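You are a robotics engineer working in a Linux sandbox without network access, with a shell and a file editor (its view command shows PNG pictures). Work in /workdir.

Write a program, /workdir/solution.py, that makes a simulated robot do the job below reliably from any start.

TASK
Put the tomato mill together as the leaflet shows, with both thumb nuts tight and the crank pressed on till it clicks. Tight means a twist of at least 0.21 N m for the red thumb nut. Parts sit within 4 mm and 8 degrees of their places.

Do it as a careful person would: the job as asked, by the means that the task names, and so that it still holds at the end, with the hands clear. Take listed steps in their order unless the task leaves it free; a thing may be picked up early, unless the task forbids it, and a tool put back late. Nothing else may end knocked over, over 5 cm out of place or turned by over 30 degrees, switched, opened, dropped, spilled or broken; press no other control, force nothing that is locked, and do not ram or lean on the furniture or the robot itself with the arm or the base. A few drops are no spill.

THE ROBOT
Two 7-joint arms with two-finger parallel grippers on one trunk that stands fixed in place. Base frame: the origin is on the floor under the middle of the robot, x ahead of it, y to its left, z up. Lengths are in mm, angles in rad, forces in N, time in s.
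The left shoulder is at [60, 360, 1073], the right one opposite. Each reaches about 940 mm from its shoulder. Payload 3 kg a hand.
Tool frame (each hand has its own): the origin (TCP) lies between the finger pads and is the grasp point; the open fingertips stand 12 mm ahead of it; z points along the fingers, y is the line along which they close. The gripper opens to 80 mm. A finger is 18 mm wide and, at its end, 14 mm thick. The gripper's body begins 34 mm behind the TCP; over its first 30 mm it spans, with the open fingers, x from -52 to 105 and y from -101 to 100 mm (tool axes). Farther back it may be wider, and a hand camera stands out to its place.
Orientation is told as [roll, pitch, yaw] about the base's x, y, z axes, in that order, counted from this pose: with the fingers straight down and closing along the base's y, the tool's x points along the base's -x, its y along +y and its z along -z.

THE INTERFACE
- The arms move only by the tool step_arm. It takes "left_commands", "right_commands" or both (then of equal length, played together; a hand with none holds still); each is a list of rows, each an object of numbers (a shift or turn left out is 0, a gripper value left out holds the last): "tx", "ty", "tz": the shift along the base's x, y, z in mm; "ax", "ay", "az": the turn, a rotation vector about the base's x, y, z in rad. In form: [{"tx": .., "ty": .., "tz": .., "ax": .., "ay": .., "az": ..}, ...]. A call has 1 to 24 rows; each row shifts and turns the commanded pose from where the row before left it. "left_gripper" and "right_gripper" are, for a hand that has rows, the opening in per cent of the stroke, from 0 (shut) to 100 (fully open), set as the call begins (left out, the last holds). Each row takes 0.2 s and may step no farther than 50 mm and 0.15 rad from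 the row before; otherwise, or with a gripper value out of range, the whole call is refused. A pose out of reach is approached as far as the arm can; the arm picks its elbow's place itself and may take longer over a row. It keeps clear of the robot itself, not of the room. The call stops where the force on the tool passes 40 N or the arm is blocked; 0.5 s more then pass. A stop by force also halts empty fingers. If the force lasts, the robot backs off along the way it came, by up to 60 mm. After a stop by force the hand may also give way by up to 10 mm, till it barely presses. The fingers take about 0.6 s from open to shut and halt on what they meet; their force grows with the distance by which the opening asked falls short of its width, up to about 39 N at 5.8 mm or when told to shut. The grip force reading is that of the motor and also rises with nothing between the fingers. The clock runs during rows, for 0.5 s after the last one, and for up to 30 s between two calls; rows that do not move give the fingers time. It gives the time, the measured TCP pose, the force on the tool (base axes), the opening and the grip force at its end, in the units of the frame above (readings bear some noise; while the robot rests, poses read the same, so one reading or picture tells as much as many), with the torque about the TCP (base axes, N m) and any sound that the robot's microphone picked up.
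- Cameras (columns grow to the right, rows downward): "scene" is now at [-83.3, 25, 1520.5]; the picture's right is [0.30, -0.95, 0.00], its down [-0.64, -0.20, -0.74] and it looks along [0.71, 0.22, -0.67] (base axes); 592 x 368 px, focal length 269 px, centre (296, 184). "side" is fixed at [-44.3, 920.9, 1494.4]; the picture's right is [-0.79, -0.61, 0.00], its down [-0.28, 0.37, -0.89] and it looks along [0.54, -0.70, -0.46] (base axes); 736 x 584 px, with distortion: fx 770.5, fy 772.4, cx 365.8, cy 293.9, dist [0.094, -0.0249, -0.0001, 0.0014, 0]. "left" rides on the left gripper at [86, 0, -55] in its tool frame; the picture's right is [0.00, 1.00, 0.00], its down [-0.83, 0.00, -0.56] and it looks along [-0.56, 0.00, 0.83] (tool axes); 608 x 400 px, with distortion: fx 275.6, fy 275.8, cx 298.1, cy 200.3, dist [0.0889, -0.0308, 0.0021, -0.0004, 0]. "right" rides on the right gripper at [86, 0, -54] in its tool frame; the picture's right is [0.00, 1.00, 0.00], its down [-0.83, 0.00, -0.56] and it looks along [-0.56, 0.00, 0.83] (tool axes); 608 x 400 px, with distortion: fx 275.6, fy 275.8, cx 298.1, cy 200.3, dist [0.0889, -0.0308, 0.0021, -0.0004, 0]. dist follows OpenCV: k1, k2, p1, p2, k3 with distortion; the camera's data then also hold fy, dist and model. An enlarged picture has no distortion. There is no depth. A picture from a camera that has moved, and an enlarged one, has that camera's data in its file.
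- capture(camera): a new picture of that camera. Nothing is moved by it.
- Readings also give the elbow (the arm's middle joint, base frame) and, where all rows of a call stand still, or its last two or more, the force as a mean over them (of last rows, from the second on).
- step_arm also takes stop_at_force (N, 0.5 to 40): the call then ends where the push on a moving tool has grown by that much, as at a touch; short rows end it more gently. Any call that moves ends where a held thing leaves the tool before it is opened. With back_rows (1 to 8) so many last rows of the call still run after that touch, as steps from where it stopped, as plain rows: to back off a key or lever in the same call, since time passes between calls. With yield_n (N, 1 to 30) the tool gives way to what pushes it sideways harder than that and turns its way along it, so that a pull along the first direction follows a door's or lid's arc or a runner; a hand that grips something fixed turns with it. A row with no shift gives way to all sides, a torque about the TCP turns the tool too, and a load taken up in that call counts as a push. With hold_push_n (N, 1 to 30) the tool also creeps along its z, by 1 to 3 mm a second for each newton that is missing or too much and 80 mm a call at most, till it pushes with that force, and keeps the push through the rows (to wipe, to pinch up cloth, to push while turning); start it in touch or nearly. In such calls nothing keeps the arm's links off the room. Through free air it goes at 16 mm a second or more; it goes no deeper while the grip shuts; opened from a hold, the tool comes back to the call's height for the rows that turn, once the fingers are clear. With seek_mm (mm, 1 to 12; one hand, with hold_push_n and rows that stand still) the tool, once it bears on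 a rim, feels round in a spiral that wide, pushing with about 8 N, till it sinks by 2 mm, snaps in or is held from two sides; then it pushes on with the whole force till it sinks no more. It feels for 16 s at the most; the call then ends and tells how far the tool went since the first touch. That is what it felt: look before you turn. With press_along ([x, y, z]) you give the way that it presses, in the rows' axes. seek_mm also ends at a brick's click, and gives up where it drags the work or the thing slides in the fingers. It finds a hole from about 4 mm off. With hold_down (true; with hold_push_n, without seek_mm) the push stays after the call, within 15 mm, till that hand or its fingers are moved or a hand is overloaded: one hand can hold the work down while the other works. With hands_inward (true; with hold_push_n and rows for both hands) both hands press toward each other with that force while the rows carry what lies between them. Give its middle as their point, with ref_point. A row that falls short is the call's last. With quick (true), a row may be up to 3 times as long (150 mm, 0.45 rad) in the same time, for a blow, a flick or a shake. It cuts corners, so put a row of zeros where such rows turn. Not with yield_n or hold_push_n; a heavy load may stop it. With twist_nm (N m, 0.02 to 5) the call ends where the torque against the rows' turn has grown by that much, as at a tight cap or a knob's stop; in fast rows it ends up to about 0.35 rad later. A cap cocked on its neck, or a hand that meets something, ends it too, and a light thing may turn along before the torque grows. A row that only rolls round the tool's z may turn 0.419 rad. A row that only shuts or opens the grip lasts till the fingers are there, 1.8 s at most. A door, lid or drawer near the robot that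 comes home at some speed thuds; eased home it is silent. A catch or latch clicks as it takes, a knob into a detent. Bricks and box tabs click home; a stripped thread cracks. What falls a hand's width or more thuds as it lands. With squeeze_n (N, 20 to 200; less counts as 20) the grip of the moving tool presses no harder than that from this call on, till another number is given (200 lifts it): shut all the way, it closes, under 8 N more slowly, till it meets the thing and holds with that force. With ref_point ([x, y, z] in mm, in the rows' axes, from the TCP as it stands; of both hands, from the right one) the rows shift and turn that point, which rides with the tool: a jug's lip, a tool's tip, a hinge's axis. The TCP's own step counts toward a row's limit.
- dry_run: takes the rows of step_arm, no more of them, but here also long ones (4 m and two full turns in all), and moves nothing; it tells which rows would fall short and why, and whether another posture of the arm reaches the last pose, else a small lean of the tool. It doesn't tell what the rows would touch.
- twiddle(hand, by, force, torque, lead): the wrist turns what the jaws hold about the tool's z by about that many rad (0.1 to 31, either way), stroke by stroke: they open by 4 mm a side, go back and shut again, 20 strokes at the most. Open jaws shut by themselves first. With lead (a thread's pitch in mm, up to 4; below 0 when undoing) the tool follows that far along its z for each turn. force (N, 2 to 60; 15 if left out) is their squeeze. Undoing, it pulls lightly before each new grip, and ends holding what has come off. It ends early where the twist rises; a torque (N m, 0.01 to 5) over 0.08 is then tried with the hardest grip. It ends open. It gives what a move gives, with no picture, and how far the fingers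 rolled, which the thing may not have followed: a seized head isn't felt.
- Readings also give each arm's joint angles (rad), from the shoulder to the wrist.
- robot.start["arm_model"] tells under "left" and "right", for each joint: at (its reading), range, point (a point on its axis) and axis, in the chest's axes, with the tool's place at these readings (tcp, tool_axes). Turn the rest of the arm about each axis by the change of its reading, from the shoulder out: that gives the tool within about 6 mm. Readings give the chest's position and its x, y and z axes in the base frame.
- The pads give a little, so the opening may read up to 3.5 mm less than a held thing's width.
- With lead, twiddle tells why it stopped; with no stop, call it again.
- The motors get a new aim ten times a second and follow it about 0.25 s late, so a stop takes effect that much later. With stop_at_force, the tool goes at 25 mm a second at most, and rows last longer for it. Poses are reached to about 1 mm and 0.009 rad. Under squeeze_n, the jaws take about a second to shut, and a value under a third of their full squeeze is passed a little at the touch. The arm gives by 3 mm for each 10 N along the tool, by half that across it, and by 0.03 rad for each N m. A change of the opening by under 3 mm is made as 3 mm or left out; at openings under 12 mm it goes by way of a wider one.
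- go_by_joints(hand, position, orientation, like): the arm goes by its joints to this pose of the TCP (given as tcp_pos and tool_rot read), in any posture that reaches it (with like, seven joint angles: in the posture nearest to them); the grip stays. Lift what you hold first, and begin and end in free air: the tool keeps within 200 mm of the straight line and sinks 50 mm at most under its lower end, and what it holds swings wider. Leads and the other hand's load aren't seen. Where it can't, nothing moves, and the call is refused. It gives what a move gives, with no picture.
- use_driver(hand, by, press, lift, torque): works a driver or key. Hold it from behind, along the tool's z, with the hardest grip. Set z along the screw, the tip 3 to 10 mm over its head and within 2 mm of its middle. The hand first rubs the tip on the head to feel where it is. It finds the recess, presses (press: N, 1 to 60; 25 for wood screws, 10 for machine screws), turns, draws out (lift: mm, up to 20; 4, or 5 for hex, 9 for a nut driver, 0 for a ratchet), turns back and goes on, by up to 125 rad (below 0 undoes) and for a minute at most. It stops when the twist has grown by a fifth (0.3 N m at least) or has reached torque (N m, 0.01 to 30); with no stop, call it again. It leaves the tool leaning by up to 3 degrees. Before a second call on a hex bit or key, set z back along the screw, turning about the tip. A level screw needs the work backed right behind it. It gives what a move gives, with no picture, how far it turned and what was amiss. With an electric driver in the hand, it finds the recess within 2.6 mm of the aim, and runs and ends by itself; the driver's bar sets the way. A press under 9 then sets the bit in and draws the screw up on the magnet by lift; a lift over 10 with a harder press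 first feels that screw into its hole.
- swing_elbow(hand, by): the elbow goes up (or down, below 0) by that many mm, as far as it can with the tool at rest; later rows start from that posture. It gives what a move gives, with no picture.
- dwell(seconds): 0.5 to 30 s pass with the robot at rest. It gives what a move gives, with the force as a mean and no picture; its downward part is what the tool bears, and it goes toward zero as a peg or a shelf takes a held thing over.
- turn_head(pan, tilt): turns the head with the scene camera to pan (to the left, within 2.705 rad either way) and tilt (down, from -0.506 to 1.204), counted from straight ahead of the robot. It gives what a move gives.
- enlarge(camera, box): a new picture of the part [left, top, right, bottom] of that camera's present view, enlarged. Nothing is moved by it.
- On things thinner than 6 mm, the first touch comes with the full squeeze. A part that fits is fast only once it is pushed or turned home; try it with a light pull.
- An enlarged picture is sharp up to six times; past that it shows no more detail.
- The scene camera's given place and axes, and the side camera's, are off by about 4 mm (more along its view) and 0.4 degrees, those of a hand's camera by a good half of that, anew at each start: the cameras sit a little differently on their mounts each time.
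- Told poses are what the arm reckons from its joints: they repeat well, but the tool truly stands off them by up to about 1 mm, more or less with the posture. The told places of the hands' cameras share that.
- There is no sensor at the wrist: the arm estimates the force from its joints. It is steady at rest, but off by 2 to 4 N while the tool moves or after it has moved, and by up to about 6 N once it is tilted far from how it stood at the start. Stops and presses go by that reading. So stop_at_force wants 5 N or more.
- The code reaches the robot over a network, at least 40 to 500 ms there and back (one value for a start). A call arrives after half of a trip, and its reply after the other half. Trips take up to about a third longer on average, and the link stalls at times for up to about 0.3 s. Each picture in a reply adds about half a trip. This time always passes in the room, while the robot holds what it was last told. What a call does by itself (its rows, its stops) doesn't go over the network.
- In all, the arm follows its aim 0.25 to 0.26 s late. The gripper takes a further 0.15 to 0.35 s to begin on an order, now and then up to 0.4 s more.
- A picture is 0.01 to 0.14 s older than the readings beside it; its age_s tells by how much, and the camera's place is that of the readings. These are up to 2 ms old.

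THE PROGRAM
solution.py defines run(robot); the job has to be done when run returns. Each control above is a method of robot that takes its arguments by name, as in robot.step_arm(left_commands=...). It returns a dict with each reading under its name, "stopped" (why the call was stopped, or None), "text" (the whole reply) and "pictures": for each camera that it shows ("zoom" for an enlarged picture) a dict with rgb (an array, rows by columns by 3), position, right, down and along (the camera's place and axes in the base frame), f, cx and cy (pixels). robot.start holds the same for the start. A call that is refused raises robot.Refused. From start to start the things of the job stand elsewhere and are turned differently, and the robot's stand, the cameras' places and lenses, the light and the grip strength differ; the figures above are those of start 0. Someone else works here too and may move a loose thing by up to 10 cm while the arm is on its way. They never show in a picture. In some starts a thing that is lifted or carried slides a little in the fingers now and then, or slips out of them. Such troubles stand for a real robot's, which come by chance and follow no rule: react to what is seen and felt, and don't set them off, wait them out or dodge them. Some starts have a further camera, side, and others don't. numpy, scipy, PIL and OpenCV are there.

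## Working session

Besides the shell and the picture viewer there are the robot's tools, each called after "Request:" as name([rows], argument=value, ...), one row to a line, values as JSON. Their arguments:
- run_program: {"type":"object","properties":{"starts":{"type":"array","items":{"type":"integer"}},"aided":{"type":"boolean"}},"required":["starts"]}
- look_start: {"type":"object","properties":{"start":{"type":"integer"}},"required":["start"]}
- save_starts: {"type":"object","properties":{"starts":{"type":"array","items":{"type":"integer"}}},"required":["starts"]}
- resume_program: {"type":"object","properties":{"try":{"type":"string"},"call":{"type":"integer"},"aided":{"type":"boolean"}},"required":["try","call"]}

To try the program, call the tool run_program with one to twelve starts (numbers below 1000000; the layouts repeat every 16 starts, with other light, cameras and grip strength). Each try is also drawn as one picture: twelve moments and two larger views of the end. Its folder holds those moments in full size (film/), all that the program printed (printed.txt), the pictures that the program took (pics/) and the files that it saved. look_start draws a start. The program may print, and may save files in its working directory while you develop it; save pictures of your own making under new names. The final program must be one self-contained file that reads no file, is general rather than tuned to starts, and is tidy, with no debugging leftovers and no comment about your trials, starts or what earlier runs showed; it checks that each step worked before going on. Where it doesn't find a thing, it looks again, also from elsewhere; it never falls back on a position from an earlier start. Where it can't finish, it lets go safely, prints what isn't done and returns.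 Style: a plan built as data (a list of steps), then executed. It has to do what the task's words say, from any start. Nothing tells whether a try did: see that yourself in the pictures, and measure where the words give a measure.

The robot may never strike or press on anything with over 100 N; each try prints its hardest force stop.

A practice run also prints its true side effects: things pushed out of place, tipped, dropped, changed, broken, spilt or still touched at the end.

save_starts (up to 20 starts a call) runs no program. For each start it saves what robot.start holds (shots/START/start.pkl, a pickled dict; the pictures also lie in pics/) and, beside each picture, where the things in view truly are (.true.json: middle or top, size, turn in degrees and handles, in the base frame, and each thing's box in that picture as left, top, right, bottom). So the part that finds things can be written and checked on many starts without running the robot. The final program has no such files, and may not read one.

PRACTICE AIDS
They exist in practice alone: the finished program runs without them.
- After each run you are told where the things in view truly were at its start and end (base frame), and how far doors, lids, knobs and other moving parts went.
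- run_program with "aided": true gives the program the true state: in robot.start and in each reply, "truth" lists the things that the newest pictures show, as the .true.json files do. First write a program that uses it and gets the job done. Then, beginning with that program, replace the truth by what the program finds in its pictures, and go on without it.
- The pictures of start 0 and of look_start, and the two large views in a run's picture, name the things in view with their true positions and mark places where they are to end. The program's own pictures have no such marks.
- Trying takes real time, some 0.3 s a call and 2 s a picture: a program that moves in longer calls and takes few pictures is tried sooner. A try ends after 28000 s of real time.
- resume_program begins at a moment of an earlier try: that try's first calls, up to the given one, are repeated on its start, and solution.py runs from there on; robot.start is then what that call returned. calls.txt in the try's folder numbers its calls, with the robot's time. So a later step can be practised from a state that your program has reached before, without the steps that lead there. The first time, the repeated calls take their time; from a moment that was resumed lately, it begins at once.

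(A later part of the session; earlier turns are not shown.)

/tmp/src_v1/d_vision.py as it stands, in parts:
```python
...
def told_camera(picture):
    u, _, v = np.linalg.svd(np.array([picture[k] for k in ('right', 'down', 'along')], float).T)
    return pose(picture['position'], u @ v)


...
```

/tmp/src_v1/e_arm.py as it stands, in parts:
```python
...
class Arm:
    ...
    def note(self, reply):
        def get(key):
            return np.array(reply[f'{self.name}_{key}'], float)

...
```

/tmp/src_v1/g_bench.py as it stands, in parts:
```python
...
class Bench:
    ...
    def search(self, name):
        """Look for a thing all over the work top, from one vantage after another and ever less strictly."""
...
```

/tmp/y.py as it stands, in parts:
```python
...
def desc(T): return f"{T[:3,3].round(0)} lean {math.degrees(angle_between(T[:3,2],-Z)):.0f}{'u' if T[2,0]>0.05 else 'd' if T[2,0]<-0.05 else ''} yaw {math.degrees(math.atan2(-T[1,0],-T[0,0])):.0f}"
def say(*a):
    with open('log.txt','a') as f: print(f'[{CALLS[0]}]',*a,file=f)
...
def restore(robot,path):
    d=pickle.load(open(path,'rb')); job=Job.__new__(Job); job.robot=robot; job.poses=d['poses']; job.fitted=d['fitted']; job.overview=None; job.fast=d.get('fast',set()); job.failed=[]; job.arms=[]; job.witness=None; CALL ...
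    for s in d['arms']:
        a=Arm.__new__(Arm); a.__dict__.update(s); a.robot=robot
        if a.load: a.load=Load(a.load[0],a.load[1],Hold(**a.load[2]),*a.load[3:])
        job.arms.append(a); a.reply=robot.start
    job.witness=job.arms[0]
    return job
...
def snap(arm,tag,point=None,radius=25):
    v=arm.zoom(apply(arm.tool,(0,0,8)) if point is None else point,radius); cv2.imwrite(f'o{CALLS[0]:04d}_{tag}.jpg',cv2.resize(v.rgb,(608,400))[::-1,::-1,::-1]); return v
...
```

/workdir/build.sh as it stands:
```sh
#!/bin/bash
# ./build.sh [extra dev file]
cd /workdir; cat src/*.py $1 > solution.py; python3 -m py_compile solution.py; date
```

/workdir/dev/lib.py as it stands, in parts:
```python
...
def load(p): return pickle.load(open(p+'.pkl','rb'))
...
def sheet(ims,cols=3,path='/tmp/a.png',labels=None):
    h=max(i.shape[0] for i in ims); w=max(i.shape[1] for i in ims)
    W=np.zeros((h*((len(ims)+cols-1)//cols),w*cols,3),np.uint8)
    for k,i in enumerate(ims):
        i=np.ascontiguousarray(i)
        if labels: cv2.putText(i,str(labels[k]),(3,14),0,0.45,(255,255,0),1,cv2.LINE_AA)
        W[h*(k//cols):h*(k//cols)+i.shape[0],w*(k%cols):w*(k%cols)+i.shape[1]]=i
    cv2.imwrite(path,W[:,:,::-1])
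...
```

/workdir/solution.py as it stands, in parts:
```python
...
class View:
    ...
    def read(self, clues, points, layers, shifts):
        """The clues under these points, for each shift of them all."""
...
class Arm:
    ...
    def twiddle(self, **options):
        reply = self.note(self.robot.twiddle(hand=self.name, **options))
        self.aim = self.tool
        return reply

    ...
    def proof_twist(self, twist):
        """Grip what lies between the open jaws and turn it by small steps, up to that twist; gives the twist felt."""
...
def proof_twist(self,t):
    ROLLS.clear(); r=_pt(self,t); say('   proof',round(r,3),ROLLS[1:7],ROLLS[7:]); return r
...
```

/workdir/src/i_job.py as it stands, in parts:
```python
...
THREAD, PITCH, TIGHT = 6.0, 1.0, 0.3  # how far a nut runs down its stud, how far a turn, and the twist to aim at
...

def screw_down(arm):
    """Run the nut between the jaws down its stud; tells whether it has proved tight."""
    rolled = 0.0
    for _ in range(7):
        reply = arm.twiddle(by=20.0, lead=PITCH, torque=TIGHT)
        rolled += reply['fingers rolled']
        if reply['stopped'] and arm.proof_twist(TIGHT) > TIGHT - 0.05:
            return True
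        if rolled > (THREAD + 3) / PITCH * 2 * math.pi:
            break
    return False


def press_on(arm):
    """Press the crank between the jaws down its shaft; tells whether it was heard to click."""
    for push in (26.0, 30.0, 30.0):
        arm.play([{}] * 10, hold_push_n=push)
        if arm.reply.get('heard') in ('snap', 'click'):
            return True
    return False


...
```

```bash
cd /workdir && cut -c1-420 runs/047_start336/log.txt; cut -c1-200 runs/047_start336/all.txt | head -30
```

```text
[677] time: 1342.0
left_tcp_pos: [717.6, 109.8, 912.2]
left_tool_rot: [0.003, 0.018, -2.653]
left_force: [0.9, -0.8, -0.8]
left_mean force: [0.68, -0.74, -0.61]
left_wrist_torque: [0.37, 0.02, -0.15]
left_finger_gap: 45.6
left_finger_force: 0.0
left_joint angles: [-0.007, 0.693, 0.463, 1.555, -0.367, 0.965, -2.082]
left_elbow: [318.9, 325.0, 1269.1]
right_tcp_pos: [319.9, -360.0, 1193.5]
right_tool_rot: [-0.004, -0.004, 0.401]
right_force: [0.2, 0.2, 0.3]
right_mean force: [0.16, 0.2, 0.26]
right_wrist_torque: [-0.03, 0.07, -0.09]
right_finger_gap: 40.2
right_finger_force: 0.1
right_joint angles: [0.007, -0.967, -0.003, 2.545, -0.005, 1.56, -0.396]
right_elbow: [-153.0, -361.9, 1320.0]
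chest position: [0.0, -0.1, 1073.2]
chest axes: [[1.0, 0.0, 0.0], [0.0, 1.0, 0.0], [0.0, 0.0, 1.0]]
head pan, tilt: [0.063, 0.752]
fingers rolled: 5.568
strokes: 4
stopped: the twist at the wrist rose to the torque asked for
[677] [718. 110. 912.] lean 1 yaw -152 45.6 [-0.01  0.69  0.46  1.55 -0.37  0.96 -2.08]
[678]   truth [('bowl', None, None), (' nut', None, None), (' nut', None, None)]
[703]    proof 0.233 [0.04, -0.09, -0.0, 0.11, 0.0, 0.0] [0.05, 0.13, 0.38, 0.17, 0.2, 0.03, -0.04, 0.08, 0.37, 0.2, -0.0, 0.21, 0.27, 0.28, 0.18, 0.24]
[704]   truth [('bowl', None, None), (' nut', None, None), (' nut', None, None)]
[704]   tool [718. 110. 912.] lean 1 yaw -173 [0.29, 0.01, -0.07] [0.4, -0.3, 0.1]
[705]    * twiddle [] left [718.2, 110.5, 912.0] F [-0.5, 0.6, 0.4] M [0.13, -0.09, 0.01] gap 44.7 {'stopped': 'the twist at the wrist rose to the torque asked for', 'fingers rolled': 0.017, 'strokes': 2}
[706]   truth [('bowl', None, None), (' nut', None, None), (' nut', None, None)]
[725]    proof 0.33 [-0.01, -0.08, -0.03, -0.09, 0.01, 0.16] [-0.0, 0.2, 0.15, 0.12, 0.29, 0.12, 0.09, 0.42, 0.16, 0.61]
[726]   truth [('bowl', None, None), (' nut', None, None), (' nut', None, None)]
[726]   tool [719. 110. 912.] lean 1 yaw 177 [0.15, 0.11, 0.15] [-0.1, 0.3, 0.7]
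679 step_arm left 4 [0 0 0] {} [717.7, 109.8, 912.1] [0.009, 0.012, -2.254] F [0.0, 0.2, -0.1] gap 45.6 elbow [316.0, 316.0, 1271.0] None 
680 step_arm left 4 [0 0 0] {} [717.7, 109.7, 912.1] [0.009, 0.012, -2.287] F [-0.5, 0.7, 0.1] gap 45.6 elbow [316.1, 317.2, 1271.0] None 
681 step_arm left 4 [0 0 0] {} [717.6, 109.5, 912.2] [0.009, 0.012, -2.326] F [0.0, -0.2, -0.4] gap 45.6 elbow [316.2, 318.2, 1271.1] None 
682 step_arm left 4 [0 0 0] {} [717.7, 109.7, 912.3] [0.009, 0.014, -2.356] F [-0.3, 0.4, -0.1] gap 45.6 elbow [317.2, 319.0, 1271.1] None 
683 step_arm left 4 [0 0 0] {} [717.8, 109.7, 912.5] [0.009, 0.014, -2.396] F [0.4, -0.5, 0.7] gap 45.6 elbow [316.9, 319.9, 1270.9] None 
684 step_arm left 4 [0 0 0] {} [717.8, 109.6, 912.6] [0.009, 0.014, -2.428] F [-0.5, 0.2, -0.4] gap 45.6 elbow [316.9, 320.1, 1270.0] None 
685 step_arm left 4 [0 0 0] {} [717.8, 109.5, 911.8] [0.008, 0.014, -2.466] F [0.5, 0.3, -0.4] gap 45.6 elbow [317.8, 320.9, 1269.9] None 
686 step_arm left 5 [0 0 0] {'left_gripper': 0.0} [717.6, 109.8, 911.9] [0.008, 0.014, -2.466] F [3.3, -1.6, 0.3] gap 29.1 elbow [317.8, 320.9, 1269.9] None 
687 step_arm left 4 [0 0 0] {} [717.8, 109.8, 911.8] [0.007, 0.014, -2.494] F [1.2, 0.8, 0.8] gap 29.1 elbow [318.0, 322.0, 1270.0] None 
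688 step_arm left 4 [0 0 0] {} [717.7, 109.8, 911.8] [0.007, 0.016, -2.525] F [-1.3, 1.4, 1.0] gap 29.1 elbow [318.0, 321.8, 1269.0] None 
689 step_arm left 4 [0 0 0] {} [717.6, 109.8, 911.8] [0.005, 0.014, -2.562] F [-2.7, 1.0, 1.4] gap 28.8 elbow [319.1, 323.0, 1268.9] None 
690 step_arm left 4 [0 0 0] {} [717.7, 110.0, 911.8] [0.004, 0.016, -2.597] F [-0.2, 0.5, 0.7] gap 28.8 elbow [319.1, 324.1, 1269.0] None 
691 step_arm left 4 [0 0 0] {} [717.8, 110.1, 911.8] [0.003, 0.015, -2.635] F [1.1, -1.6, 0.1] gap 28.8 elbow [319.0, 325.1, 1268.0] None 
692 step_arm left 4 [0 0 0] {} [717.6, 110.2, 911.8] [0.0, 0.016, -2.667] F [-0.1, 0.2, -0.1] gap 28.5 elbow [319.0, 325.1, 1268.0] None 
693 step_arm left 4 [0 0 0] {} [717.5, 110.2, 911.7] [0.0, 0.016, -2.703] F [-2.0, 0.2, 0.9] gap 28.5 elbow [320.1, 326.0, 1268.0] None 
694 step_arm left 4 [0 0 0] {} [717.4, 110.1, 911.7] [0.002, 0.021, -2.736] F [-0.2, -0.1, 1.0] gap 28.5 elbow [319.0, 327.0, 1269.1] None 
695 step_arm left 4 [0 0 0] {} [717.4, 110.1, 911.7] [0.002, 0.021, -2.773] F [-1.3, 0.6, 1.3] gap 28.5 elbow [319.9, 328.0, 1267.9] None 
696 step_arm left 4 [0 0 0] {} [717.6, 110.1, 911.7] [0.002, 0.021, -2.808] F [1.7, 0.6, -0.3] gap 28.5 elbow [320.0, 328.9, 1268.0] None 
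697 step_arm left 4 [0 0 0] {} [717.9, 110.2, 911.7] [0.003, 0.021, -2.84] F [1.4, -1.6, -0.1] gap 28.5 elbow [320.0, 328.9, 1268.0] None 
698 step_arm left 4 [0 0 0] {} [718.2, 110.4, 911.8] [0.004, 0.021, -2.88] F [2.0, -2.2, 0.1] gap 28.5 elbow [321.1, 329.9, 1266.9] None 
699 step_arm left 4 [0 0 0] {} [718.5, 110.5, 911.8] [0.002, 0.021, -2.909] F [1.7, 1.8, -0.6] gap 28.5 elbow [320.9, 330.9, 1266.9] None 
700 step_arm left 4 [0 0 0] {} [718.2, 110.5, 911.8] [0.002, 0.023, -2.944] F [2.9, 0.9, 0.6] gap 28.5 elbow [321.0, 331.8, 1266.8] None 
701 step_arm left 4 [0 0 0] {} [718.1, 110.5, 911.9] [0.0, 0.017, -2.979] F [3.2, 0.5, 0.6] gap 28.5 elbow [322.0, 332.1, 1266.1] None 
702 step_arm left 4 [0 0 0] {} [719.0, 110.0, 911.5] [-0.002, 0.019, -3.014] F [3.1, 3.3, -0.6] gap 28.5 elbow [322.9, 333.2, 1265.0] None 
703 step_arm left 5 [0 0 0] {'left_gripper': 57.0} [717.9, 109.7, 911.8] [-0.002, 0.019, -3.023] F [0.4, -0.3, 0.1] gap 45.3 elbow [321.9, 333.1, 1265.9] None 
705 twiddle left 0 [0 0 0] {} [718.2, 110.5, 912.0] [0.001, 0.021, -3.056] F [-0.5, 0.6, 0.4] gap 44.7 elbow [321.9, 335.0, 1266.0] the twist at the wrist rose to the torque asked for 
707 step_arm left 4 [0 0 0] {} [717.9, 110.4, 912.2] [0.007, 0.017, -2.656] F [0.1, 0.2, -1.4] gap 44.7 elbow [318.9, 326.1, 1268.9] None 
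708 step_arm left 4 [0 0 0] {} [717.8, 110.2, 912.2] [0.007, 0.017, -2.69] F [-0.5, -0.2, -0.6] gap 44.7 elbow [318.9, 326.1, 1268.9] None 
709 step_arm left 4 [0 0 0] {} [717.8, 110.2, 912.2] [0.007, 0.018, -2.724] F [-0.6, 0.8, 0.2] gap 44.7 elbow [319.1, 327.1, 1269.1] None 
710 step_arm left 4 [0 0 0] {} [717.8, 110.2, 912.2] [0.007, 0.018, -2.759] F [-0.2, 0.3, 0.0] gap 44.7 elbow [320.1, 328.0, 1267.9] None 
```

```bash
cd /workdir && python3 - <<'E'
import glob,re
tot=0
for f in sorted(glob.glob('runs/0[2-4]*/log.txt')):
    seq=[];out=[]
    for l in open(f):
        if '* twiddle' in l:
            m=re.search(r"'stopped': (None|'[^']*'), 'fingers rolled': ([-\d.]+)",l)
            if m: seq.append(('S' if m[1]!='None' else 'n')+'%.2f'%float(m[2]))
        elif ' proof ' in l: seq.append('P%.2f'%float(l.split()[2]))
        elif 'STEP' in l and seq: out.append(seq); seq=[]
    if seq: out.append(seq)
    for s in out:
        tot+=1
        if sum(x[0]=='S' for x in s)!=1: print(f[5:-8],' '.join(s))
print(tot)
E
grep -h "twiddle" runs/04[0]*/log.txt runs/035*/log.txt | grep -o "'stopped': '[^']*'" | sort | uniq -c
```

```text
025_start1 n18.85 n15.71 S3.21 P0.23 S2.16 P0.41
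026_start7 n16.06 n15.71 S6.35 P0.22 S1.03 P0.04 S0.02 P0.35
030_start16 n16.23 n15.71 S6.35 P0.22 S2.51 P0.20 S0.21 P0.36
030_start17 n20.00 n15.71 S2.36 P0.25 S5.06 P0.36
033_start28 n18.33 n15.71 S3.65 P0.24 S3.75 P0.32
040_start208 n16.23 n15.71 S6.35 P0.04 n9.02 S0.99 P0.33
040_start210 n17.10 n15.53 S5.45 P0.16 S0.52 P0.38
040_start211 n19.02 n15.71 S2.44 P0.16 S4.31 P0.20 S2.53 P0.30
86
     34 'stopped': 'the twist at the wrist rose to the torque asked for'
```

```bash
cd /workdir && python3 - <<'E'
p='src/i_job.py'; s=open(p).read()
old=s[s.index('def screw_down'):s.index('def press_on')]
new='''def screw_down(arm):
    """Run the nut between the jaws down its stud; tells whether it has proved tight.

    The twist reads roughly and a proof can drag the mill round, so a second stop at that twist is proof enough."""
    rolled, stops = 0.0, 0
    for _ in range(7):
        reply = arm.twiddle(by=20.0, lead=PITCH, torque=TIGHT)
        rolled += reply['fingers rolled']
        if reply['stopped']:
            stops += 'twist' in reply['stopped']
            if arm.proof_twist(TIGHT) > TIGHT - 0.05 or stops > 1:
                return True
        if rolled > (THREAD + 3) / PITCH * 2 * math.pi:
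            break
    return False


'''
open(p,'w').write(s.replace(old,new))
E
./build.sh && cp solution.py /tmp/final_v3.py && md5sum solution.py && awk 'length>120' solution.py | wc -l && diff /tmp/final_v2.py solution.py
```

```text
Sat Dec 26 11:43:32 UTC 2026
d26de168d7bacd8d773640e5b8f4c218  solution.py
0
1421,1422c1421,1424
<     """Run the nut between the jaws down its stud; tells whether it has proved tight."""
<     rolled = 0.0
---
>     """Run the nut between the jaws down its stud; tells whether it has proved tight.
> 
>     The twist reads roughly and a proof can drag the mill round, so a second stop at that twist is proof enough."""
>     rolled, stops = 0.0, 0
1426,1427c1428,1431
<         if reply['stopped'] and arm.proof_twist(TIGHT) > TIGHT - 0.05:
<             return True
---
>         if reply['stopped']:
>             stops += 'twist' in reply['stopped']
>             if arm.proof_twist(TIGHT) > TIGHT - 0.05 or stops > 1:
>                 return True
```

Request:
run_program(starts=[344,345,346,347,348,349,350,351])

```text
start 344: the program ran to its end; ended at 1606 s after 815 calls; force stops 0; side effects: none; picture: runs/048_start344/film.png
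truly, at the start (base frame, mm): tomato mill bowl middle [545.0, 42.0, 829.0], turned -90.0 degrees; sieve disc middle [385.0, 275.0, 763.0], turned -27.0 degrees; mill rotor middle [694.0, 261.0, 798.0], turned 76.0 degrees; short spring middle [687.0, 369.0, 771.0], turned -14.0 degrees; cross bar middle [641.0, -257.0, 764.0], turned -90.0 degrees; bearing bush middle [390.0, 378.0, 761.0], turned 9.0 degrees; red thumb nut middle [451.0, -296.0, 762.0], turned -15.0 degrees; red thumb nut middle [531.0, -266.0, 762.0], turned -34.0 degrees; mill crank middle [430.0, -221.0, 767.0], turned -55.0 degrees; grey prep board middle [539.0, 42.0, 754.0], turned -90.0 degrees
truly, at the end (base frame, mm): tomato mill bowl middle [544.0, 42.0, 829.0], turned -91.0 degrees; sieve disc middle [573.0, 41.0, 825.0], turned -28.0 degrees; mill rotor middle [574.0, 40.0, 871.0], turned -92.0 degrees; short spring middle [573.0, 41.0, 871.0], turned -99.0 degrees; cross bar middle [574.0, 43.0, 891.0], turned -91.0 degrees; bearing bush middle [574.0, 42.0, 896.0], turned 16.0 degrees; red thumb nut middle [575.0, 152.0, 902.0], turned -119.0 degrees; red thumb nut middle [571.0, -68.0, 902.0], turned -154.0 degrees; mill crank middle [573.0, 9.0, 928.0], turned -91.0 degrees
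The mill is put together.

start 345: the program ran to its end; ended at 1434 s after 757 calls; force stops 0; side effects: none; picture: runs/048_start345/film.png
truly, at the start (base frame, mm): tomato mill bowl middle [525.0, 47.0, 829.0], turned 175.0 degrees; sieve disc middle [491.0, 307.0, 763.0], turned -168.0 degrees; mill rotor middle [697.0, 415.0, 802.0], turned -23.0 degrees; short spring middle [498.0, 411.0, 771.0], turned -64.0 degrees; cross bar middle [677.0, -270.0, 764.0], turned -90.0 degrees; bearing bush middle [687.0, 287.0, 761.0], turned -59.0 degrees; red thumb nut middle [529.0, -338.0, 762.0], turned -102.0 degrees; red thumb nut middle [468.0, -296.0, 762.0], turned 129.0 degrees; mill crank middle [536.0, -194.0, 767.0], turned -36.0 degrees; grey prep board middle [579.0, 30.0, 754.0], turned -90.0 degrees
truly, at the end (base frame, mm): tomato mill bowl middle [524.0, 47.0, 829.0], turned 176.0 degrees; sieve disc middle [521.0, 19.0, 825.0], turned -40.0 degrees; mill rotor middle [521.0, 18.0, 871.0], turned 180.0 degrees; short spring middle [521.0, 18.0, 871.0], turned -158.0 degrees; cross bar middle [522.0, 18.0, 891.0], turned -4.0 degrees; bearing bush middle [522.0, 18.0, 896.0], turned 152.0 degrees; red thumb nut middle [412.0, 26.0, 902.0], turned 58.0 degrees; red thumb nut middle [631.0, 10.0, 902.0], turned -170.0 degrees; mill crank middle [489.0, 18.0, 928.0], turned -180.0 degrees
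The mill is put together.

start 346: the program ran to its end; ended at 1989 s after 1198 calls; force stops 0; side effects: none; picture: runs/048_start346/film.png
truly, at the start (base frame, mm): tomato mill bowl middle [533.0, -29.0, 829.0], turned -88.0 degrees; sieve disc middle [383.0, 347.0, 763.0], turned -74.0 degrees; mill rotor middle [699.0, 269.0, 794.0], turned -125.0 degrees; short spring middle [637.0, 369.0, 771.0], turned 59.0 degrees; cross bar middle [636.0, -326.0, 764.0], turned -88.0 degrees; bearing bush middle [635.0, 133.0, 761.0], turned -177.0 degrees; red thumb nut middle [507.0, -204.0, 762.0], turned -117.0 degrees; red thumb nut middle [554.0, -405.0, 762.0], turned -101.0 degrees; mill crank middle [475.0, -324.0, 767.0], turned 43.0 degrees
truly, at the end (base frame, mm): tomato mill bowl middle [521.0, -35.0, 829.0], turned -100.0 degrees; sieve disc middle [549.0, -39.0, 825.0], turned -40.0 degrees; mill rotor middle [548.0, -41.0, 872.0], turned -101.0 degrees; short spring middle [548.0, -42.0, 871.0], turned 108.0 degrees; cross bar middle [549.0, -40.0, 891.0], turned -100.0 degrees; bearing bush middle [548.0, -41.0, 897.0], turned -168.0 degrees; red thumb nut middle [569.0, 68.0, 902.0], turned -144.0 degrees; red thumb nut middle [530.0, -148.0, 902.0], turned 99.0 degrees; mill crank middle [541.0, -75.0, 927.0], turned -101.0 degrees
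The mill is put together.

start 347: the program ran to its end; ended at 1396 s after 755 calls; force stops 0; side effects: none; picture: runs/048_start347/film.png
truly, at the start (base frame, mm): tomato mill bowl middle [492.0, -31.0, 829.0], turned -91.0 degrees; sieve disc middle [346.0, 247.0, 763.0], turned 94.0 degrees; mill rotor middle [690.0, 355.0, 786.0], turned 85.0 degrees; short spring middle [369.0, 148.0, 771.0], turned 122.0 degrees; cross bar middle [581.0, -333.0, 764.0], turned -91.0 degrees; bearing bush middle [538.0, 385.0, 761.0], turned 175.0 degrees; red thumb nut middle [464.0, -202.0, 762.0], turned 63.0 degrees; red thumb nut middle [456.0, -295.0, 762.0], turned -14.0 degrees; mill crank middle [489.0, -404.0, 767.0], turned 155.0 degrees; grey prep board middle [486.0, -31.0, 754.0], turned -91.0 degrees
truly, at the end (base frame, mm): tomato mill bowl middle [491.0, -30.0, 829.0], turned -92.0 degrees; sieve disc middle [520.0, -31.0, 825.0], turned 160.0 degrees; mill rotor middle [520.0, -33.0, 871.0], turned -94.0 degrees; short spring middle [521.0, -34.0, 871.0], turned 165.0 degrees; cross bar middle [521.0, -31.0, 891.0], turned -92.0 degrees; bearing bush middle [520.0, -32.0, 897.0], turned -115.0 degrees; red thumb nut middle [524.0, 78.0, 902.0], turned 22.0 degrees; red thumb nut middle [516.0, -142.0, 902.0], turned -106.0 degrees; mill crank middle [518.0, -66.0, 928.0], turned -94.0 degrees
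The mill is put together.

start 348: the program ran to its end; ended at 1451 s after 786 calls; force stops 0; side effects: none; picture: runs/048_start348/film.png
truly, at the start (base frame, mm): tomato mill bowl middle [501.0, 30.0, 829.0], turned -90.0 degrees; sieve disc middle [394.0, 410.0, 763.0], turned 13.0 degrees; mill rotor middle [395.0, 275.0, 800.0], turned -108.0 degrees; short spring middle [528.0, 432.0, 771.0], turned 42.0 degrees; cross bar middle [595.0, -270.0, 764.0], turned -90.0 degrees; bearing bush middle [587.0, 199.0, 761.0], turned -36.0 degrees; red thumb nut middle [324.0, -82.0, 752.0], turned -22.0 degrees; red thumb nut middle [504.0, -334.0, 762.0], turned 8.0 degrees; mill crank middle [366.0, -275.0, 767.0], turned -177.0 degrees; grey prep board middle [495.0, 30.0, 754.0], turned -90.0 degrees
truly, at the end (base frame, mm): tomato mill bowl middle [501.0, 30.0, 829.0], turned -90.0 degrees; sieve disc middle [530.0, 31.0, 825.0], turned 67.0 degrees; mill rotor middle [530.0, 30.0, 871.0], turned -90.0 degrees; short spring middle [530.0, 30.0, 871.0], turned 73.0 degrees; cross bar middle [530.0, 30.0, 891.0], turned -90.0 degrees; bearing bush middle [514.0, 149.0, 761.0], turned -35.0 degrees; red thumb nut middle [324.0, -82.0, 752.0], turned -22.0 degrees; red thumb nut middle [504.0, -334.0, 762.0], turned 8.0 degrees; mill crank middle [366.0, -275.0, 767.0], turned -177.0 degrees
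bush: the bush is not where it was
bush: no hand can get at the bush
bush: no hand can get at the bush
bush: no hand can get at the bush
bush: no hand can get at the bush
bush: no hand can get at the bush
bush: no hand can get at the bush
bush: no hand can get at the bush
bush: no hand can get at the bush
bush: no hand can get at the bush
bush: no hand can get at the bush
bush: no hand can get at the bush
bush: no hand can get at the bush
bush: no hand can get at the bush
bush: no hand can get at the bush
bush: no hand can get at the bush
bush: no hand can get at the bush
bush: no hand can get at the bush
bush: no hand can get at the bush
bush: no hand can get at the bush
Not fitted: bush, first nut, second nut, crank

start 349: the program ran to its end; ended at 5670 s after 3026 calls; force stops 0; side effects: none; picture: runs/048_start349/film.png
truly, at the start (base frame, mm): tomato mill bowl middle [551.0, -20.0, 829.0], turned -90.0 degrees; sieve disc middle [399.0, 282.0, 763.0], turned 63.0 degrees; mill rotor middle [710.0, 337.0, 797.0], turned -162.0 degrees; short spring middle [584.0, 390.0, 771.0], turned -141.0 degrees; cross bar middle [645.0, -320.0, 764.0], turned -90.0 degrees; bearing bush middle [344.0, 165.0, 747.0], turned -177.0 degrees; red thumb nut middle [573.0, -210.0, 762.0], turned 135.0 degrees; red thumb nut middle [387.0, -199.0, 762.0], turned -171.0 degrees; mill crank middle [466.0, -370.0, 767.0], turned -54.0 degrees; grey prep board middle [545.0, -20.0, 754.0], turned -90.0 degrees
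truly, at the end (base frame, mm): tomato mill bowl middle [549.0, -20.0, 829.0], turned -91.0 degrees; sieve disc middle [578.0, -20.0, 825.0], turned -56.0 degrees; mill rotor middle [578.0, -21.0, 871.0], turned -92.0 degrees; short spring middle [579.0, -20.0, 871.0], turned 10.0 degrees; cross bar middle [578.0, -20.0, 891.0], turned -91.0 degrees; bearing bush middle [578.0, -20.0, 896.0], turned 173.0 degrees; red thumb nut middle [576.0, -131.0, 902.0], turned 89.0 degrees; red thumb nut middle [580.0, 89.0, 902.0], turned 163.0 degrees; mill crank middle [578.0, -53.0, 928.0], turned -91.0 degrees
rotor: the rotor is nowhere to be seen
rotor: the rotor is nowhere to be seen
rotor: the rotor is nowhere to be seen
rotor: the rotor is nowhere to be seen
rotor: the rotor is nowhere to be seen
rotor: the rotor is nowhere to be seen
The mill is put together.

start 350: the program ran to its end; ended at 1450 s after 746 calls; force stops 0; side effects: none; picture: runs/048_start350/film.png
truly, at the start (base frame, mm): tomato mill bowl middle [637.0, -74.0, 829.0], turned -89.0 degrees; sieve disc middle [547.0, 149.0, 763.0], turned 3.0 degrees; mill rotor middle [682.0, 314.0, 801.0], turned -44.0 degrees; short spring middle [641.0, 83.0, 771.0], turned -139.0 degrees; cross bar middle [738.0, -372.0, 764.0], turned -89.0 degrees; bearing bush middle [506.0, 333.0, 761.0], turned 65.0 degrees; red thumb nut middle [483.0, -249.0, 762.0], turned 105.0 degrees; red thumb nut middle [662.0, -406.0, 762.0], turned 137.0 degrees; mill crank middle [667.0, -322.0, 767.0], turned 26.0 degrees; grey prep board middle [631.0, -75.0, 754.0], turned -89.0 degrees
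truly, at the end (base frame, mm): tomato mill bowl middle [636.0, -73.0, 829.0], turned -89.0 degrees; sieve disc middle [666.0, -72.0, 825.0], turned -58.0 degrees; mill rotor middle [666.0, -74.0, 871.0], turned -86.0 degrees; short spring middle [667.0, -74.0, 871.0], turned 166.0 degrees; cross bar middle [666.0, -73.0, 891.0], turned -89.0 degrees; bearing bush middle [666.0, -74.0, 897.0], turned 155.0 degrees; red thumb nut middle [667.0, -183.0, 902.0], turned -138.0 degrees; red thumb nut middle [663.0, 37.0, 902.0], turned 59.0 degrees; mill crank middle [668.0, -108.0, 927.0], turned -86.0 degrees
The mill is put together.

start 351: the program ran to its end; ended at 1929 s after 993 calls; force stops 0; side effects: none; picture: runs/048_start351/film.png
truly, at the start (base frame, mm): tomato mill bowl middle [580.0, 10.0, 829.0], turned 92.0 degrees; sieve disc middle [526.0, 323.0, 763.0], turned -96.0 degrees; mill rotor middle [742.0, 393.0, 800.0], turned 49.0 degrees; short spring middle [489.0, 433.0, 771.0], turned 30.0 degrees; cross bar middle [695.0, -270.0, 764.0], turned -90.0 degrees; bearing bush middle [390.0, 288.0, 747.0], turned -134.0 degrees; red thumb nut middle [575.0, -362.0, 762.0], turned -72.0 degrees; red thumb nut middle [577.0, -250.0, 762.0], turned -18.0 degrees; mill crank middle [505.0, -191.0, 767.0], turned 41.0 degrees; grey prep board middle [595.0, 30.0, 754.0], turned -90.0 degrees
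truly, at the end (base frame, mm): tomato mill bowl middle [579.0, 10.0, 829.0], turned 91.0 degrees; sieve disc middle [550.0, 10.0, 825.0], turned -51.0 degrees; mill rotor middle [549.0, 10.0, 871.0], turned 90.0 degrees; short spring middle [549.0, 9.0, 871.0], turned -40.0 degrees; cross bar middle [550.0, 10.0, 891.0], turned 91.0 degrees; bearing bush middle [549.0, 9.0, 897.0], turned 114.0 degrees; red thumb nut middle [552.0, -100.0, 902.0], turned 160.0 degrees; red thumb nut middle [548.0, 120.0, 902.0], turned -134.0 degrees; mill crank middle [515.0, 7.0, 927.0], turned -178.0 degrees
spring: the spring has slipped out
bar: the bar has slipped out
The mill is put together.
```

```bash
cd /workdir; grep twiddle runs/048_start346/calls.txt | tr '\n' ';'; echo; cat > /tmp/m.py <<'E'
import sys; sys.path.insert(0,'/workdir/dev')
from lib import *
def pics(r): return sorted(glob.glob(f'/workdir/runs/{r}/pics/*_zoom.png'),key=lambda f:int(f.split('/')[-1].split('_')[0]))
fs=pics('048_start348')[-4:-1]
for f in pics('048_start349'):
    d=json.load(open(f[:-3]+'json')); e=np.array(d['position']); a=np.array(d['along']); 
    R=told_camera(d)[:3,:3]; ray=R@np.r_[(np.array([304,200])-(d['cx'],d['cy']))/d['f'],1]; p=e+ray*(790-e[2])/ray[2]
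    if np.linalg.norm(p[:2]-(710,337))<45 and e[2]<1120: fs.append(f)
print(len(fs),[f.split('/')[-1][:-9] for f in fs]); print(len(pics('048_start349')))
fs=fs[:12]
sheet([cv2.resize(cv2.imread(f)[::-1,::-1,::-1],(380,250)) for f in fs],cols=4,labels=[f.split('/')[-1] for f in fs])
E
timeout 300 python3 -u /tmp/m.py
```

```text
535 792.8 s twiddle;536 853.0 s twiddle;537 883.4 s twiddle;563 997.0 s twiddle;645 1180.2 s twiddle;646 1244.1 s twiddle;647 1312.4 s twiddle;673 1348.7 s twiddle;699 1385.1 s twiddle;725 1421.7 s twiddle;751 1458.3 s twiddle;1078 1802.3 s twiddle;
151 ['836', '839', '843', '186', '190', '204', '207', '260', '263', '266', '270', '328', '331', '335', '338', '398', '401', '404', '407', '440', '443', '505', '508', '511', '517', '520', '675', '678', '681', '684', '687', '691', '741', '744', '747', '750', '811', '814', '817', '820', '876', '879', '882', '885', '888', '892', '953', '956', '967', '970', '1020', '1023', '1026', '1029', '1090', '1093', '1102', '1105', '1155', '1158', '1161', '1164', '1235', '1238', '1241', '1244', '1300', '1303', '1306', '1309', '1365', '1368', '1371', '1374', '1434', '1437', '1440', '1443', '1514', '1517', '1520', '1523', '1579', '1582', '1585', '1588', '1591', '1594', '1644', '1647', '1660', '1663', '1713', '1716', '1719', '1722', '1792', '1795', '1799', '1802', '1857', '1860', '1863', '1866', '1926', '1929', '1932', '1935', '1993', '1996', '1999', '2002', '2005', '2008', '2068', '2071', '2074', '2077', '2080', '2083', '2133', '2136', '2139', '2142', '2191', '2194', '2197', '2200', '2256', '2259', '2262', '2265', '2336', '2339', '2342', '2345', '2348', '2351', '2400', '2403', '2406', '2409', '2412', '2415', '2465', '2468', '2471', '2474', '2531', '2534', '2558']
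1052
```

View /tmp/a.png

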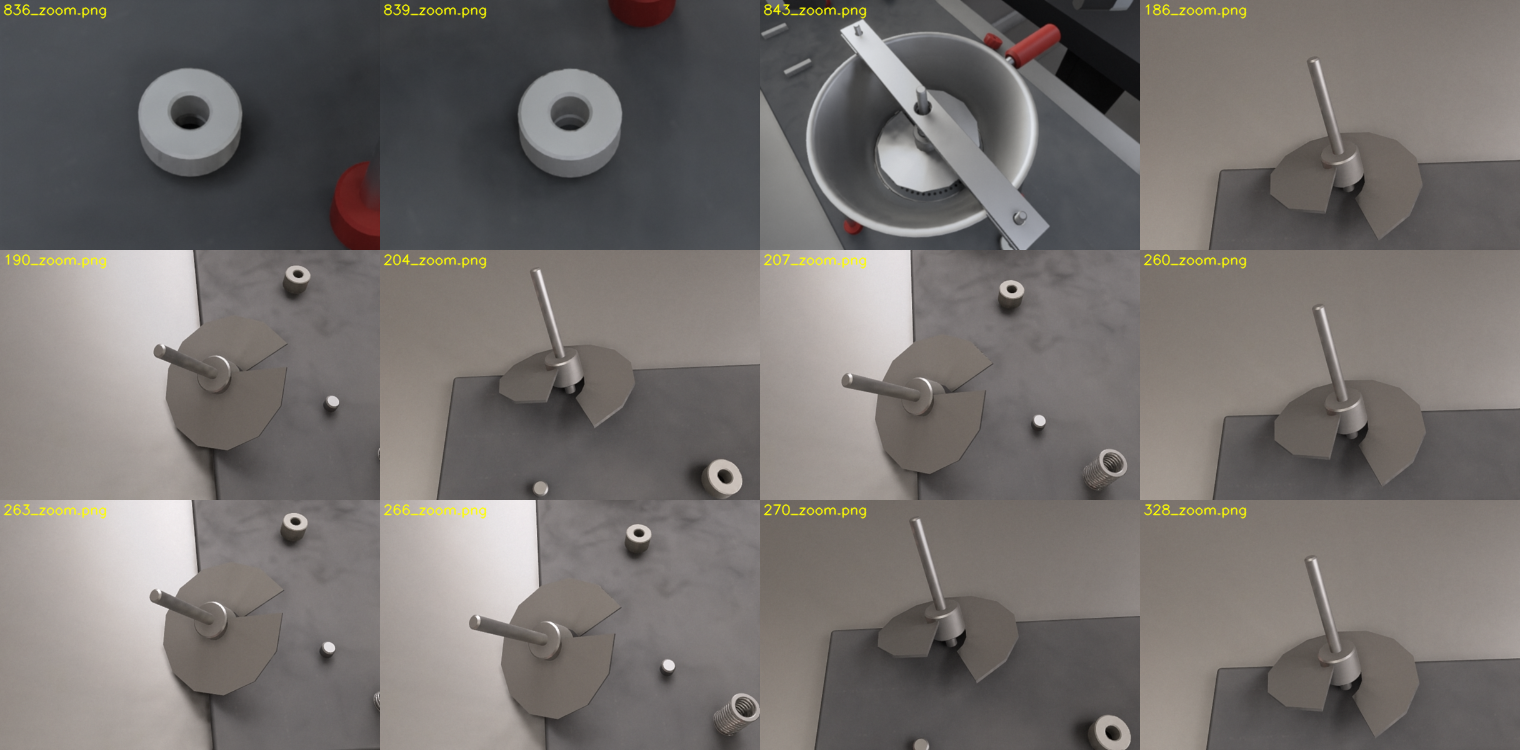

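```bash
cd /workdir && sed -n '/^def evidence/,$p;' src/d_vision.py | head -5; sed -n '120,360p' src/d_vision.py
```

```text
        keep[keep] = ~self.covered(points[keep], [(mesh, T)] + self.hidden_by)
        normals = np.c_[-along[:, 1], along[:, 0]]
        return points[keep], pixels[keep], normals[keep], np.where(contour, 1.0, 0.5)[keep]

    def patches(self, mesh, T, count, others=()):
        """Points on the visible faces of a mesh at pose T, and their paint."""
        points, faces = mesh.surface(count)
        facing = np.einsum('ij,ij->i', mesh.normals[faces], unit(apply(inverse(T), self.eye) - points)) > 0.3
        points, paints = apply(T, points[facing]), mesh.paint[faces[facing]]
        seen = ~self.covered(points, [(mesh, T), *others])
        return points[seen], paints[seen]

    def probes(self, mesh, T):
        """Where to read the clues for a mesh at pose T: points, the layer for each, and weights."""
        points, runs, contour = mesh.outline(apply(inverse(T), self.eye), 120)
        points, runs = apply(T, points), runs @ T[:3, :3].T
        seen = ~self.covered(points, [(mesh, T)])
        along = (self.project(points + 0.1 * runs)[0] - self.project(points)[0])[seen]
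        layers = np.rint(np.arctan2(along[:, 0], -along[:, 1]) * 8 / math.pi).astype(int) % 8
        weights = np.where(contour, 1.0, 0.6)[seen]
        patches, paints = self.patches(mesh, T, 40)
        red = paints == RED
        colours = np.where(red, 0.4 / max(red.sum(), 1), -0.4 / max((~red).sum(), 4))
        return (np.r_[points[seen], patches], np.r_[layers, np.full(len(red), 8)],
                np.r_[weights / weights.sum(), colours])

    def read(self, clues, points, layers, shifts):
        """The clues under these points, for each shift of them all."""
        lens = np.array([[self.focal, 0, self.centre[0] + 0.5], [0, self.focal, self.centre[1] + 0.5], [0, 0, 1]])
        to_pixels = self.camera[:3, :3] @ lens.T
        a, b = ((points - self.eye) @ to_pixels).T.astype('f4'), (shifts @ to_pixels).T.astype('f4')
        near = 1 / np.maximum(a[2] + b[2][:, None], 1)
        u, v = (((a[k] + b[k][:, None]) * near).clip(0, self.size[k] - 1).astype(np.int32) for k in (0, 1))
        return clues.take((layers * self.size[1] + v) * self.size[0] + u)

    def edge_strength(self, pixels, normals, offsets, blur):
        """For each point, how much of an edge lies across its normal at each offset (0 to 1)."""
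        at = (pixels[:, None] + offsets[None, :, None] * normals[:, None]).astype(np.float32)
        g = cv2.remap(self.slopes(blur), at, None, cv2.INTER_LINEAR)
        across = np.abs(np.einsum('ijk,ik->ij', g, normals))
        size = np.linalg.norm(g, axis=2) + 1e-6
        ridge = ndimage.maximum_filter1d(across, 2 * int(round(1.5 * blur / (offsets[1] - offsets[0]))) + 1, axis=1)
        return across ** 2 / (across ** 2 + 9) * (across / size) ** 8 * (across / (ridge + 1e-6)) ** 4


def scan(mesh, turns, spots, views, slack):
    """Try a mesh resting on each spot in each turn; gives (score, pose) for the best tries, best first."""
    centre = spots.mean(0)
    stacks = [v.clues(slack, centre) for v in views]
    found = []
    for R in turns:
        lift = max(-(mesh.verts @ R[2]).min(), 0.0)
        T = pose(centre - flat(R @ mesh.middle) + lift * Z, R)
        probes = [v.probes(mesh, T) for v in views]
        shifts = spots - centre
        for stride, keep in ((7, max(50, len(spots) // 25)), (1, 12)):
            scores = sum(v.read(stack, points[::stride], layers[::stride], shifts) @ weights[::stride]
                         for v, stack, (points, layers, weights) in zip(views, stacks, probes)) / len(views)
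            best = np.argsort(-scores)[:keep]
            shifts, scores = shifts[best], scores[best]
        found += [(float(score), shifted(T, shift)) for score, shift in zip(scores, shifts)]
    return sorted(found, key=lambda hit: -hit[0])


def distinct(hits, mesh, apart, count, angle=math.pi):
    """The best of the hits that lie apart from each other, in place or in lean."""
    kept = []
    for score, T in hits:
        if len(kept) < count and all(np.linalg.norm(apply(T, mesh.middle) - apply(K, mesh.middle)) > apart
                                     or angle_between(T[:3, 2], K[:3, 2]) > angle for _, K in kept):
            kept.append((score, T))
    return kept


def grid(centre, half, pitch, heights=(0,)):
    xs, ys = (np.arange(-h, h + 0.1, pitch) for h in np.broadcast_to(half, 2))
    return centre + np.stack(np.meshgrid(xs, ys, heights), -1).reshape(-1, 3)


def nudged(T, step, about):
    """Pose T turned by step[3:] about a point and shifted by step[:3]."""
    R = turn(step[3:])
    return pose(about + step[:3] + R @ (T[:3, 3] - about), R @ T[:3, :3])


def edge_terms(view, mesh, T, about, reach, count):
    """Edge profiles across the outline, and how a nudge of the pose moves each point along them."""
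    points, pixels, normals, weights = view.outline(mesh, T, count)
    if len(points) < 5:
        return None
    pull = np.stack([np.einsum('ij,ij->i', view.project(points + 0.1 * d)[0] - pixels, normals) * 10
                     for d in (X, Y, Z)], 1)
    span = max(3.0, reach * np.linalg.norm(pull, axis=1).mean())
    blur = 1.0 if span < 14 else 2.0
    offsets = np.linspace(-span, span, 2 * int(min(span / 0.5 / blur, 40)) + 1)
    return dict(jac=np.c_[pull, np.cross(points - about, pull)], offsets=offsets, weights=weights, blur=blur,
                strength=view.edge_strength(pixels, normals, offsets, blur))


def settle(terms, stiffness, rest, step, widths):
    """Slide the outline onto the nearest strong edges, looking ever more narrowly."""
    for width in widths:
        A, b = stiffness.copy(), stiffness @ rest
        for t in terms:
            sigma = max(width * t['offsets'][-1], 0.9 * t['blur'])
            miss = t['offsets'] - (t['jac'] @ step)[:, None]
            vote = t['strength'] * np.exp(-0.5 * (miss / sigma) ** 2)
            total = vote.sum(1)
            trust = t['weights'] * total / (total + 0.4 / (t['offsets'][1] - t['offsets'][0])) / (2 * sigma) ** 2
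            A += t['jac'].T @ (t['jac'] * trust[:, None])
            b += t['jac'].T @ (trust * (vote @ t['offsets']) / (total + 1e-9))
        step = np.linalg.solve(A, b)
    return step


def support(terms, steps, slack=1.0):
    """The share of the outline that lies on edges after each of these nudges."""
    got, total = np.zeros(len(steps)), 1e-9
    for t in terms:
        pitch, n = t['offsets'][1] - t['offsets'][0], len(t['offsets'])
        wide = ndimage.maximum_filter1d(t['strength'], 2 * int(round(slack / pitch)) + 1, axis=1)
        k = np.rint(t['jac'] @ steps.T / pitch).astype(int) + n // 2
        got += t['weights'] @ (np.take_along_axis(wide, k.clip(0, n - 1), 1) * ((k >= 0) & (k < n)))
        total += t['weights'].sum()
    return got / total


def fit(mesh, T, views, shift=(3, 3, 3), tilt=(0.05, 0.05, 0.05), axes=np.eye(3), about=None, count=500):
    """Fit a mesh to one or two views, from pose T with the given doubt along and about these axes.

    Two lines of sight may miss each other a little. Gives the pose and the share of its outline that is borne out."""
    doubt = np.r_[shift, tilt, 0.4].astype(float)
    frame = block_diag(axes[:3, :3], axes[:3, :3], 1)
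    stiffness = frame @ np.diag(doubt ** -2) @ frame.T
    pivot = mesh.middle if about is None else np.asarray(about, float)
    between = unit(np.cross(apply(T, pivot) - views[0].eye, views[-1].eye - views[0].eye))
    start, skew, random = T, 0.0, np.random.default_rng(0)
    reach = min(2 * max(shift) + max(tilt) * mesh.radius, 14.0)
    for stage, share in enumerate((1.0, 0.45, 0.2, 0.0)):
        centre, terms = apply(T, pivot), []
        for view, side in zip(views, (between, -between)):
            t = edge_terms(view, mesh, shifted(T, skew * side), centre, reach * share, count)
            terms += [{**t, 'jac': np.c_[t['jac'], t['jac'][:, :3] @ side]}] if t else []
        if not terms:
            return T, 0.0
        if not share:
            break
        rest = np.r_[apply(start, pivot) - centre, rotvec(start[:3, :3] @ T[:3, :3].T), -skew]
        nudges = np.zeros((1, 7))
        for spread in (1.0, 0.45, 0.2)[:3 - stage]:
            noise = random.normal(size=(500, 7)) * doubt * spread * share @ frame.T
            nudges = np.r_[nudges, nudges[random.integers(len(nudges), size=500)] + noise]
            slack = max(1.0, 0.12 * spread * terms[0]['offsets'][-1])
            nudges = nudges[np.argsort(-support(terms, nudges, slack))[:5]]
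        steps = np.array([settle(terms, stiffness, rest, s, (0.1, 0.06, 0.03, 0.02, 0.0, 0.0))
                          for s in np.r_[nudges[:3], np.zeros((1, 7))]])
        cost = np.einsum('ij,jk,ik->i', steps - rest, stiffness, steps - rest)
        step = steps[np.argmax(support(terms, steps) - 0.002 * cost)]
        T, skew = nudged(T, step[:6], centre), skew + step[6]
    seen = sum(len(t['weights']) for t in terms)
    return T, float(support(terms, np.zeros((1, 7)))[0]) * min(1.0, seen / (0.12 * count))


def paint_agrees(mesh, T, views):
    """How much of a mesh looks as its paint should, from 0 to 1; as glare may spoil a view, the best one counts."""
    def agreement(view):
        points, paints = view.patches(mesh, T, 200, view.hidden_by)
        pixels, depths = view.project(points)
        shares = [1.0]
        for paint in set(paints):
            u, v = np.rint(pixels[view.inside(pixels) & (paints == paint)]).astype(int).T
            if len(u) > 12:
                shares.append(view.looks(paint, view.focal / depths.mean())[v, u].mean() / (0.7 if paint else 0.9))
        return min(shares)

    return max(map(agreement, views))


def best_spin(kind, T, views):
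    """Pose T turned about its own z to where the views show what stands out from the thing's round core."""
    def merit(R):
        total = 0.0
        for view, clues in zip(views, stacks):
            points, layers, weights = view.probes(TRIMMINGS[kind], T @ pose(R=R))
            seen = ~view.covered(points, [(ROUND_CORES[kind], T)])
            total += view.read(clues, points[seen], layers[seen], np.zeros((1, 3)))[0] @ weights[seen]
        return total

    stacks = [view.clues(3.0, T[:3, 3]) for view in views]
    return T @ pose(R=max(spins(np.eye(3), 120), key=merit))


def refine(kind, T, views, doubt=1.5):
    """Fit a thing from a nearly right pose, and stand it straight if it nearly is; gives the pose and its score."""
    mesh = MESHES[kind]
    swivel = min(0.15, 3 * doubt / mesh.radius)
    lean = 0.01 if kind == 'bar' else swivel
    T, sure = fit(mesh, T, views, (doubt,) * 3, (lean, lean, swivel), about=(0, 0, mesh.middle[2]))
    if kind not in ROUND_CORES and angle_between(T[:3, 2], Z) < min(0.1, 2 / mesh.radius):
        T = nudged(T, np.r_[0, 0, 0, rotvec(swing(T[:3, 2], Z))], apply(T, mesh.middle))
        T, sure = fit(mesh, T, views, (0.7,) * 3, (1e-4, 1e-4, swivel / 3))
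    return T, sure * paint_agrees(mesh, T, views)


def identify(kind, guess, views, trust):
    """The pose of a thing that lies anyhow near a guessed pose, from close views, and how sure it is.

    Any other pose has to be surer than the guessed one by trust."""
    mesh = MESHES[kind]
    core = ROUND_CORES.get(kind, mesh)
    under = np.r_[apply(guess, core.middle)[:2], apply(guess, mesh.verts)[:, 2].min()]
    spots = grid(under, 18, 2.4, np.arange(-18, 19, 3))
    hits = distinct(scan(core, WAYS_OF_LYING[kind], spots, views, 1.8), core, 5, 5, 0.25)
    if core is mesh:
        tries = [refine(kind, T, views) for _, T in hits]
    else:
        T = max((fit(core, T, views, (1.5,) * 3, (0.06,) * 3) for _, T in hits), key=lambda t: t[1])[0]
        tries = [refine(kind, best_spin(kind, T, views), views)]
    expected, best = refine(kind, guess, views), max(tries, key=lambda t: t[1])
    return best if best[1] > expected[1] + trust * (expected[1] > SURE) else expected


def fit_camera(mount, T, views, finger_views):
    """Fit the camera's place on the hand together with the bowl's pose, to views of the bowl and of the fingers."""
    bowl, fingers = MESHES['bowl'], Mesh(*finger_solids(STROKE))
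    stiffness = np.diag(np.array([5] * 3 + [0.05] * 3 + [1.5] * 3 + [0.006] * 3, float) ** -2)
    for reach in (4.0, 2.5, 1.5, 0.0):
        terms, centre = [], apply(T, bowl.middle)
        for view in views + finger_views:
            view.camera, on_bowl = view.tool @ mount, view in views
            thing = (bowl, T, centre, reach) if on_bowl else (fingers, view.tool, centre, reach / 8)
            t = edge_terms(view, *thing, 1200 if on_bowl else 500)
            if t:
                pull, R = t['jac'][:, :3], view.tool[:3, :3]
                moment = t['jac'][:, 3:] + np.cross(centre - view.tool[:3, 3], pull)
                terms.append({**t, 'jac': np.c_[t['jac'] * on_bowl, -pull @ R, -moment @ R]})
        step = settle(terms, stiffness, np.zeros(12), np.zeros(12), (0.4, 0.3, 0.2, 0.15, 0.1, 0.05, 0.0, 0.0, 0.0))
        T, mount = nudged(T, step[:6], centre), nudged(mount, step[6:], np.zeros(3))
    return mount, T
```

```bash
cd /workdir && cat > /tmp/x.py <<'E'
def _run(robot):
    r=robot.dwell(seconds=0.5); job=restore(robot,sorted(glob.glob('/workdir/runs/040_start208/cp_*first_nut.pkl'))[0])
    for a in job.arms: a.note(r); a.aim=a.tool
    arm=min(job.arms,key=lambda a:a.tool[2,3])
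    say(robot._r.start.get('text','')[:1800]); say(desc(arm.tool),arm.gap,arm.joints); snap(arm,'nut',radius=40)
    for k in range(2):
        v=arm.proof_twist(TIGHT); say('  tool',desc(arm.tool)); snap(arm,'nut',radius=40)
        say(arm.twiddle(by=20.0,lead=PITCH,torque=TIGHT)['text'][-400:])
import glob
E
cat dev/x_log.py /tmp/x.py > /tmp/y.py; ./build.sh /tmp/y.py
```

```text
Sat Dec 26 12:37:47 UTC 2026
```

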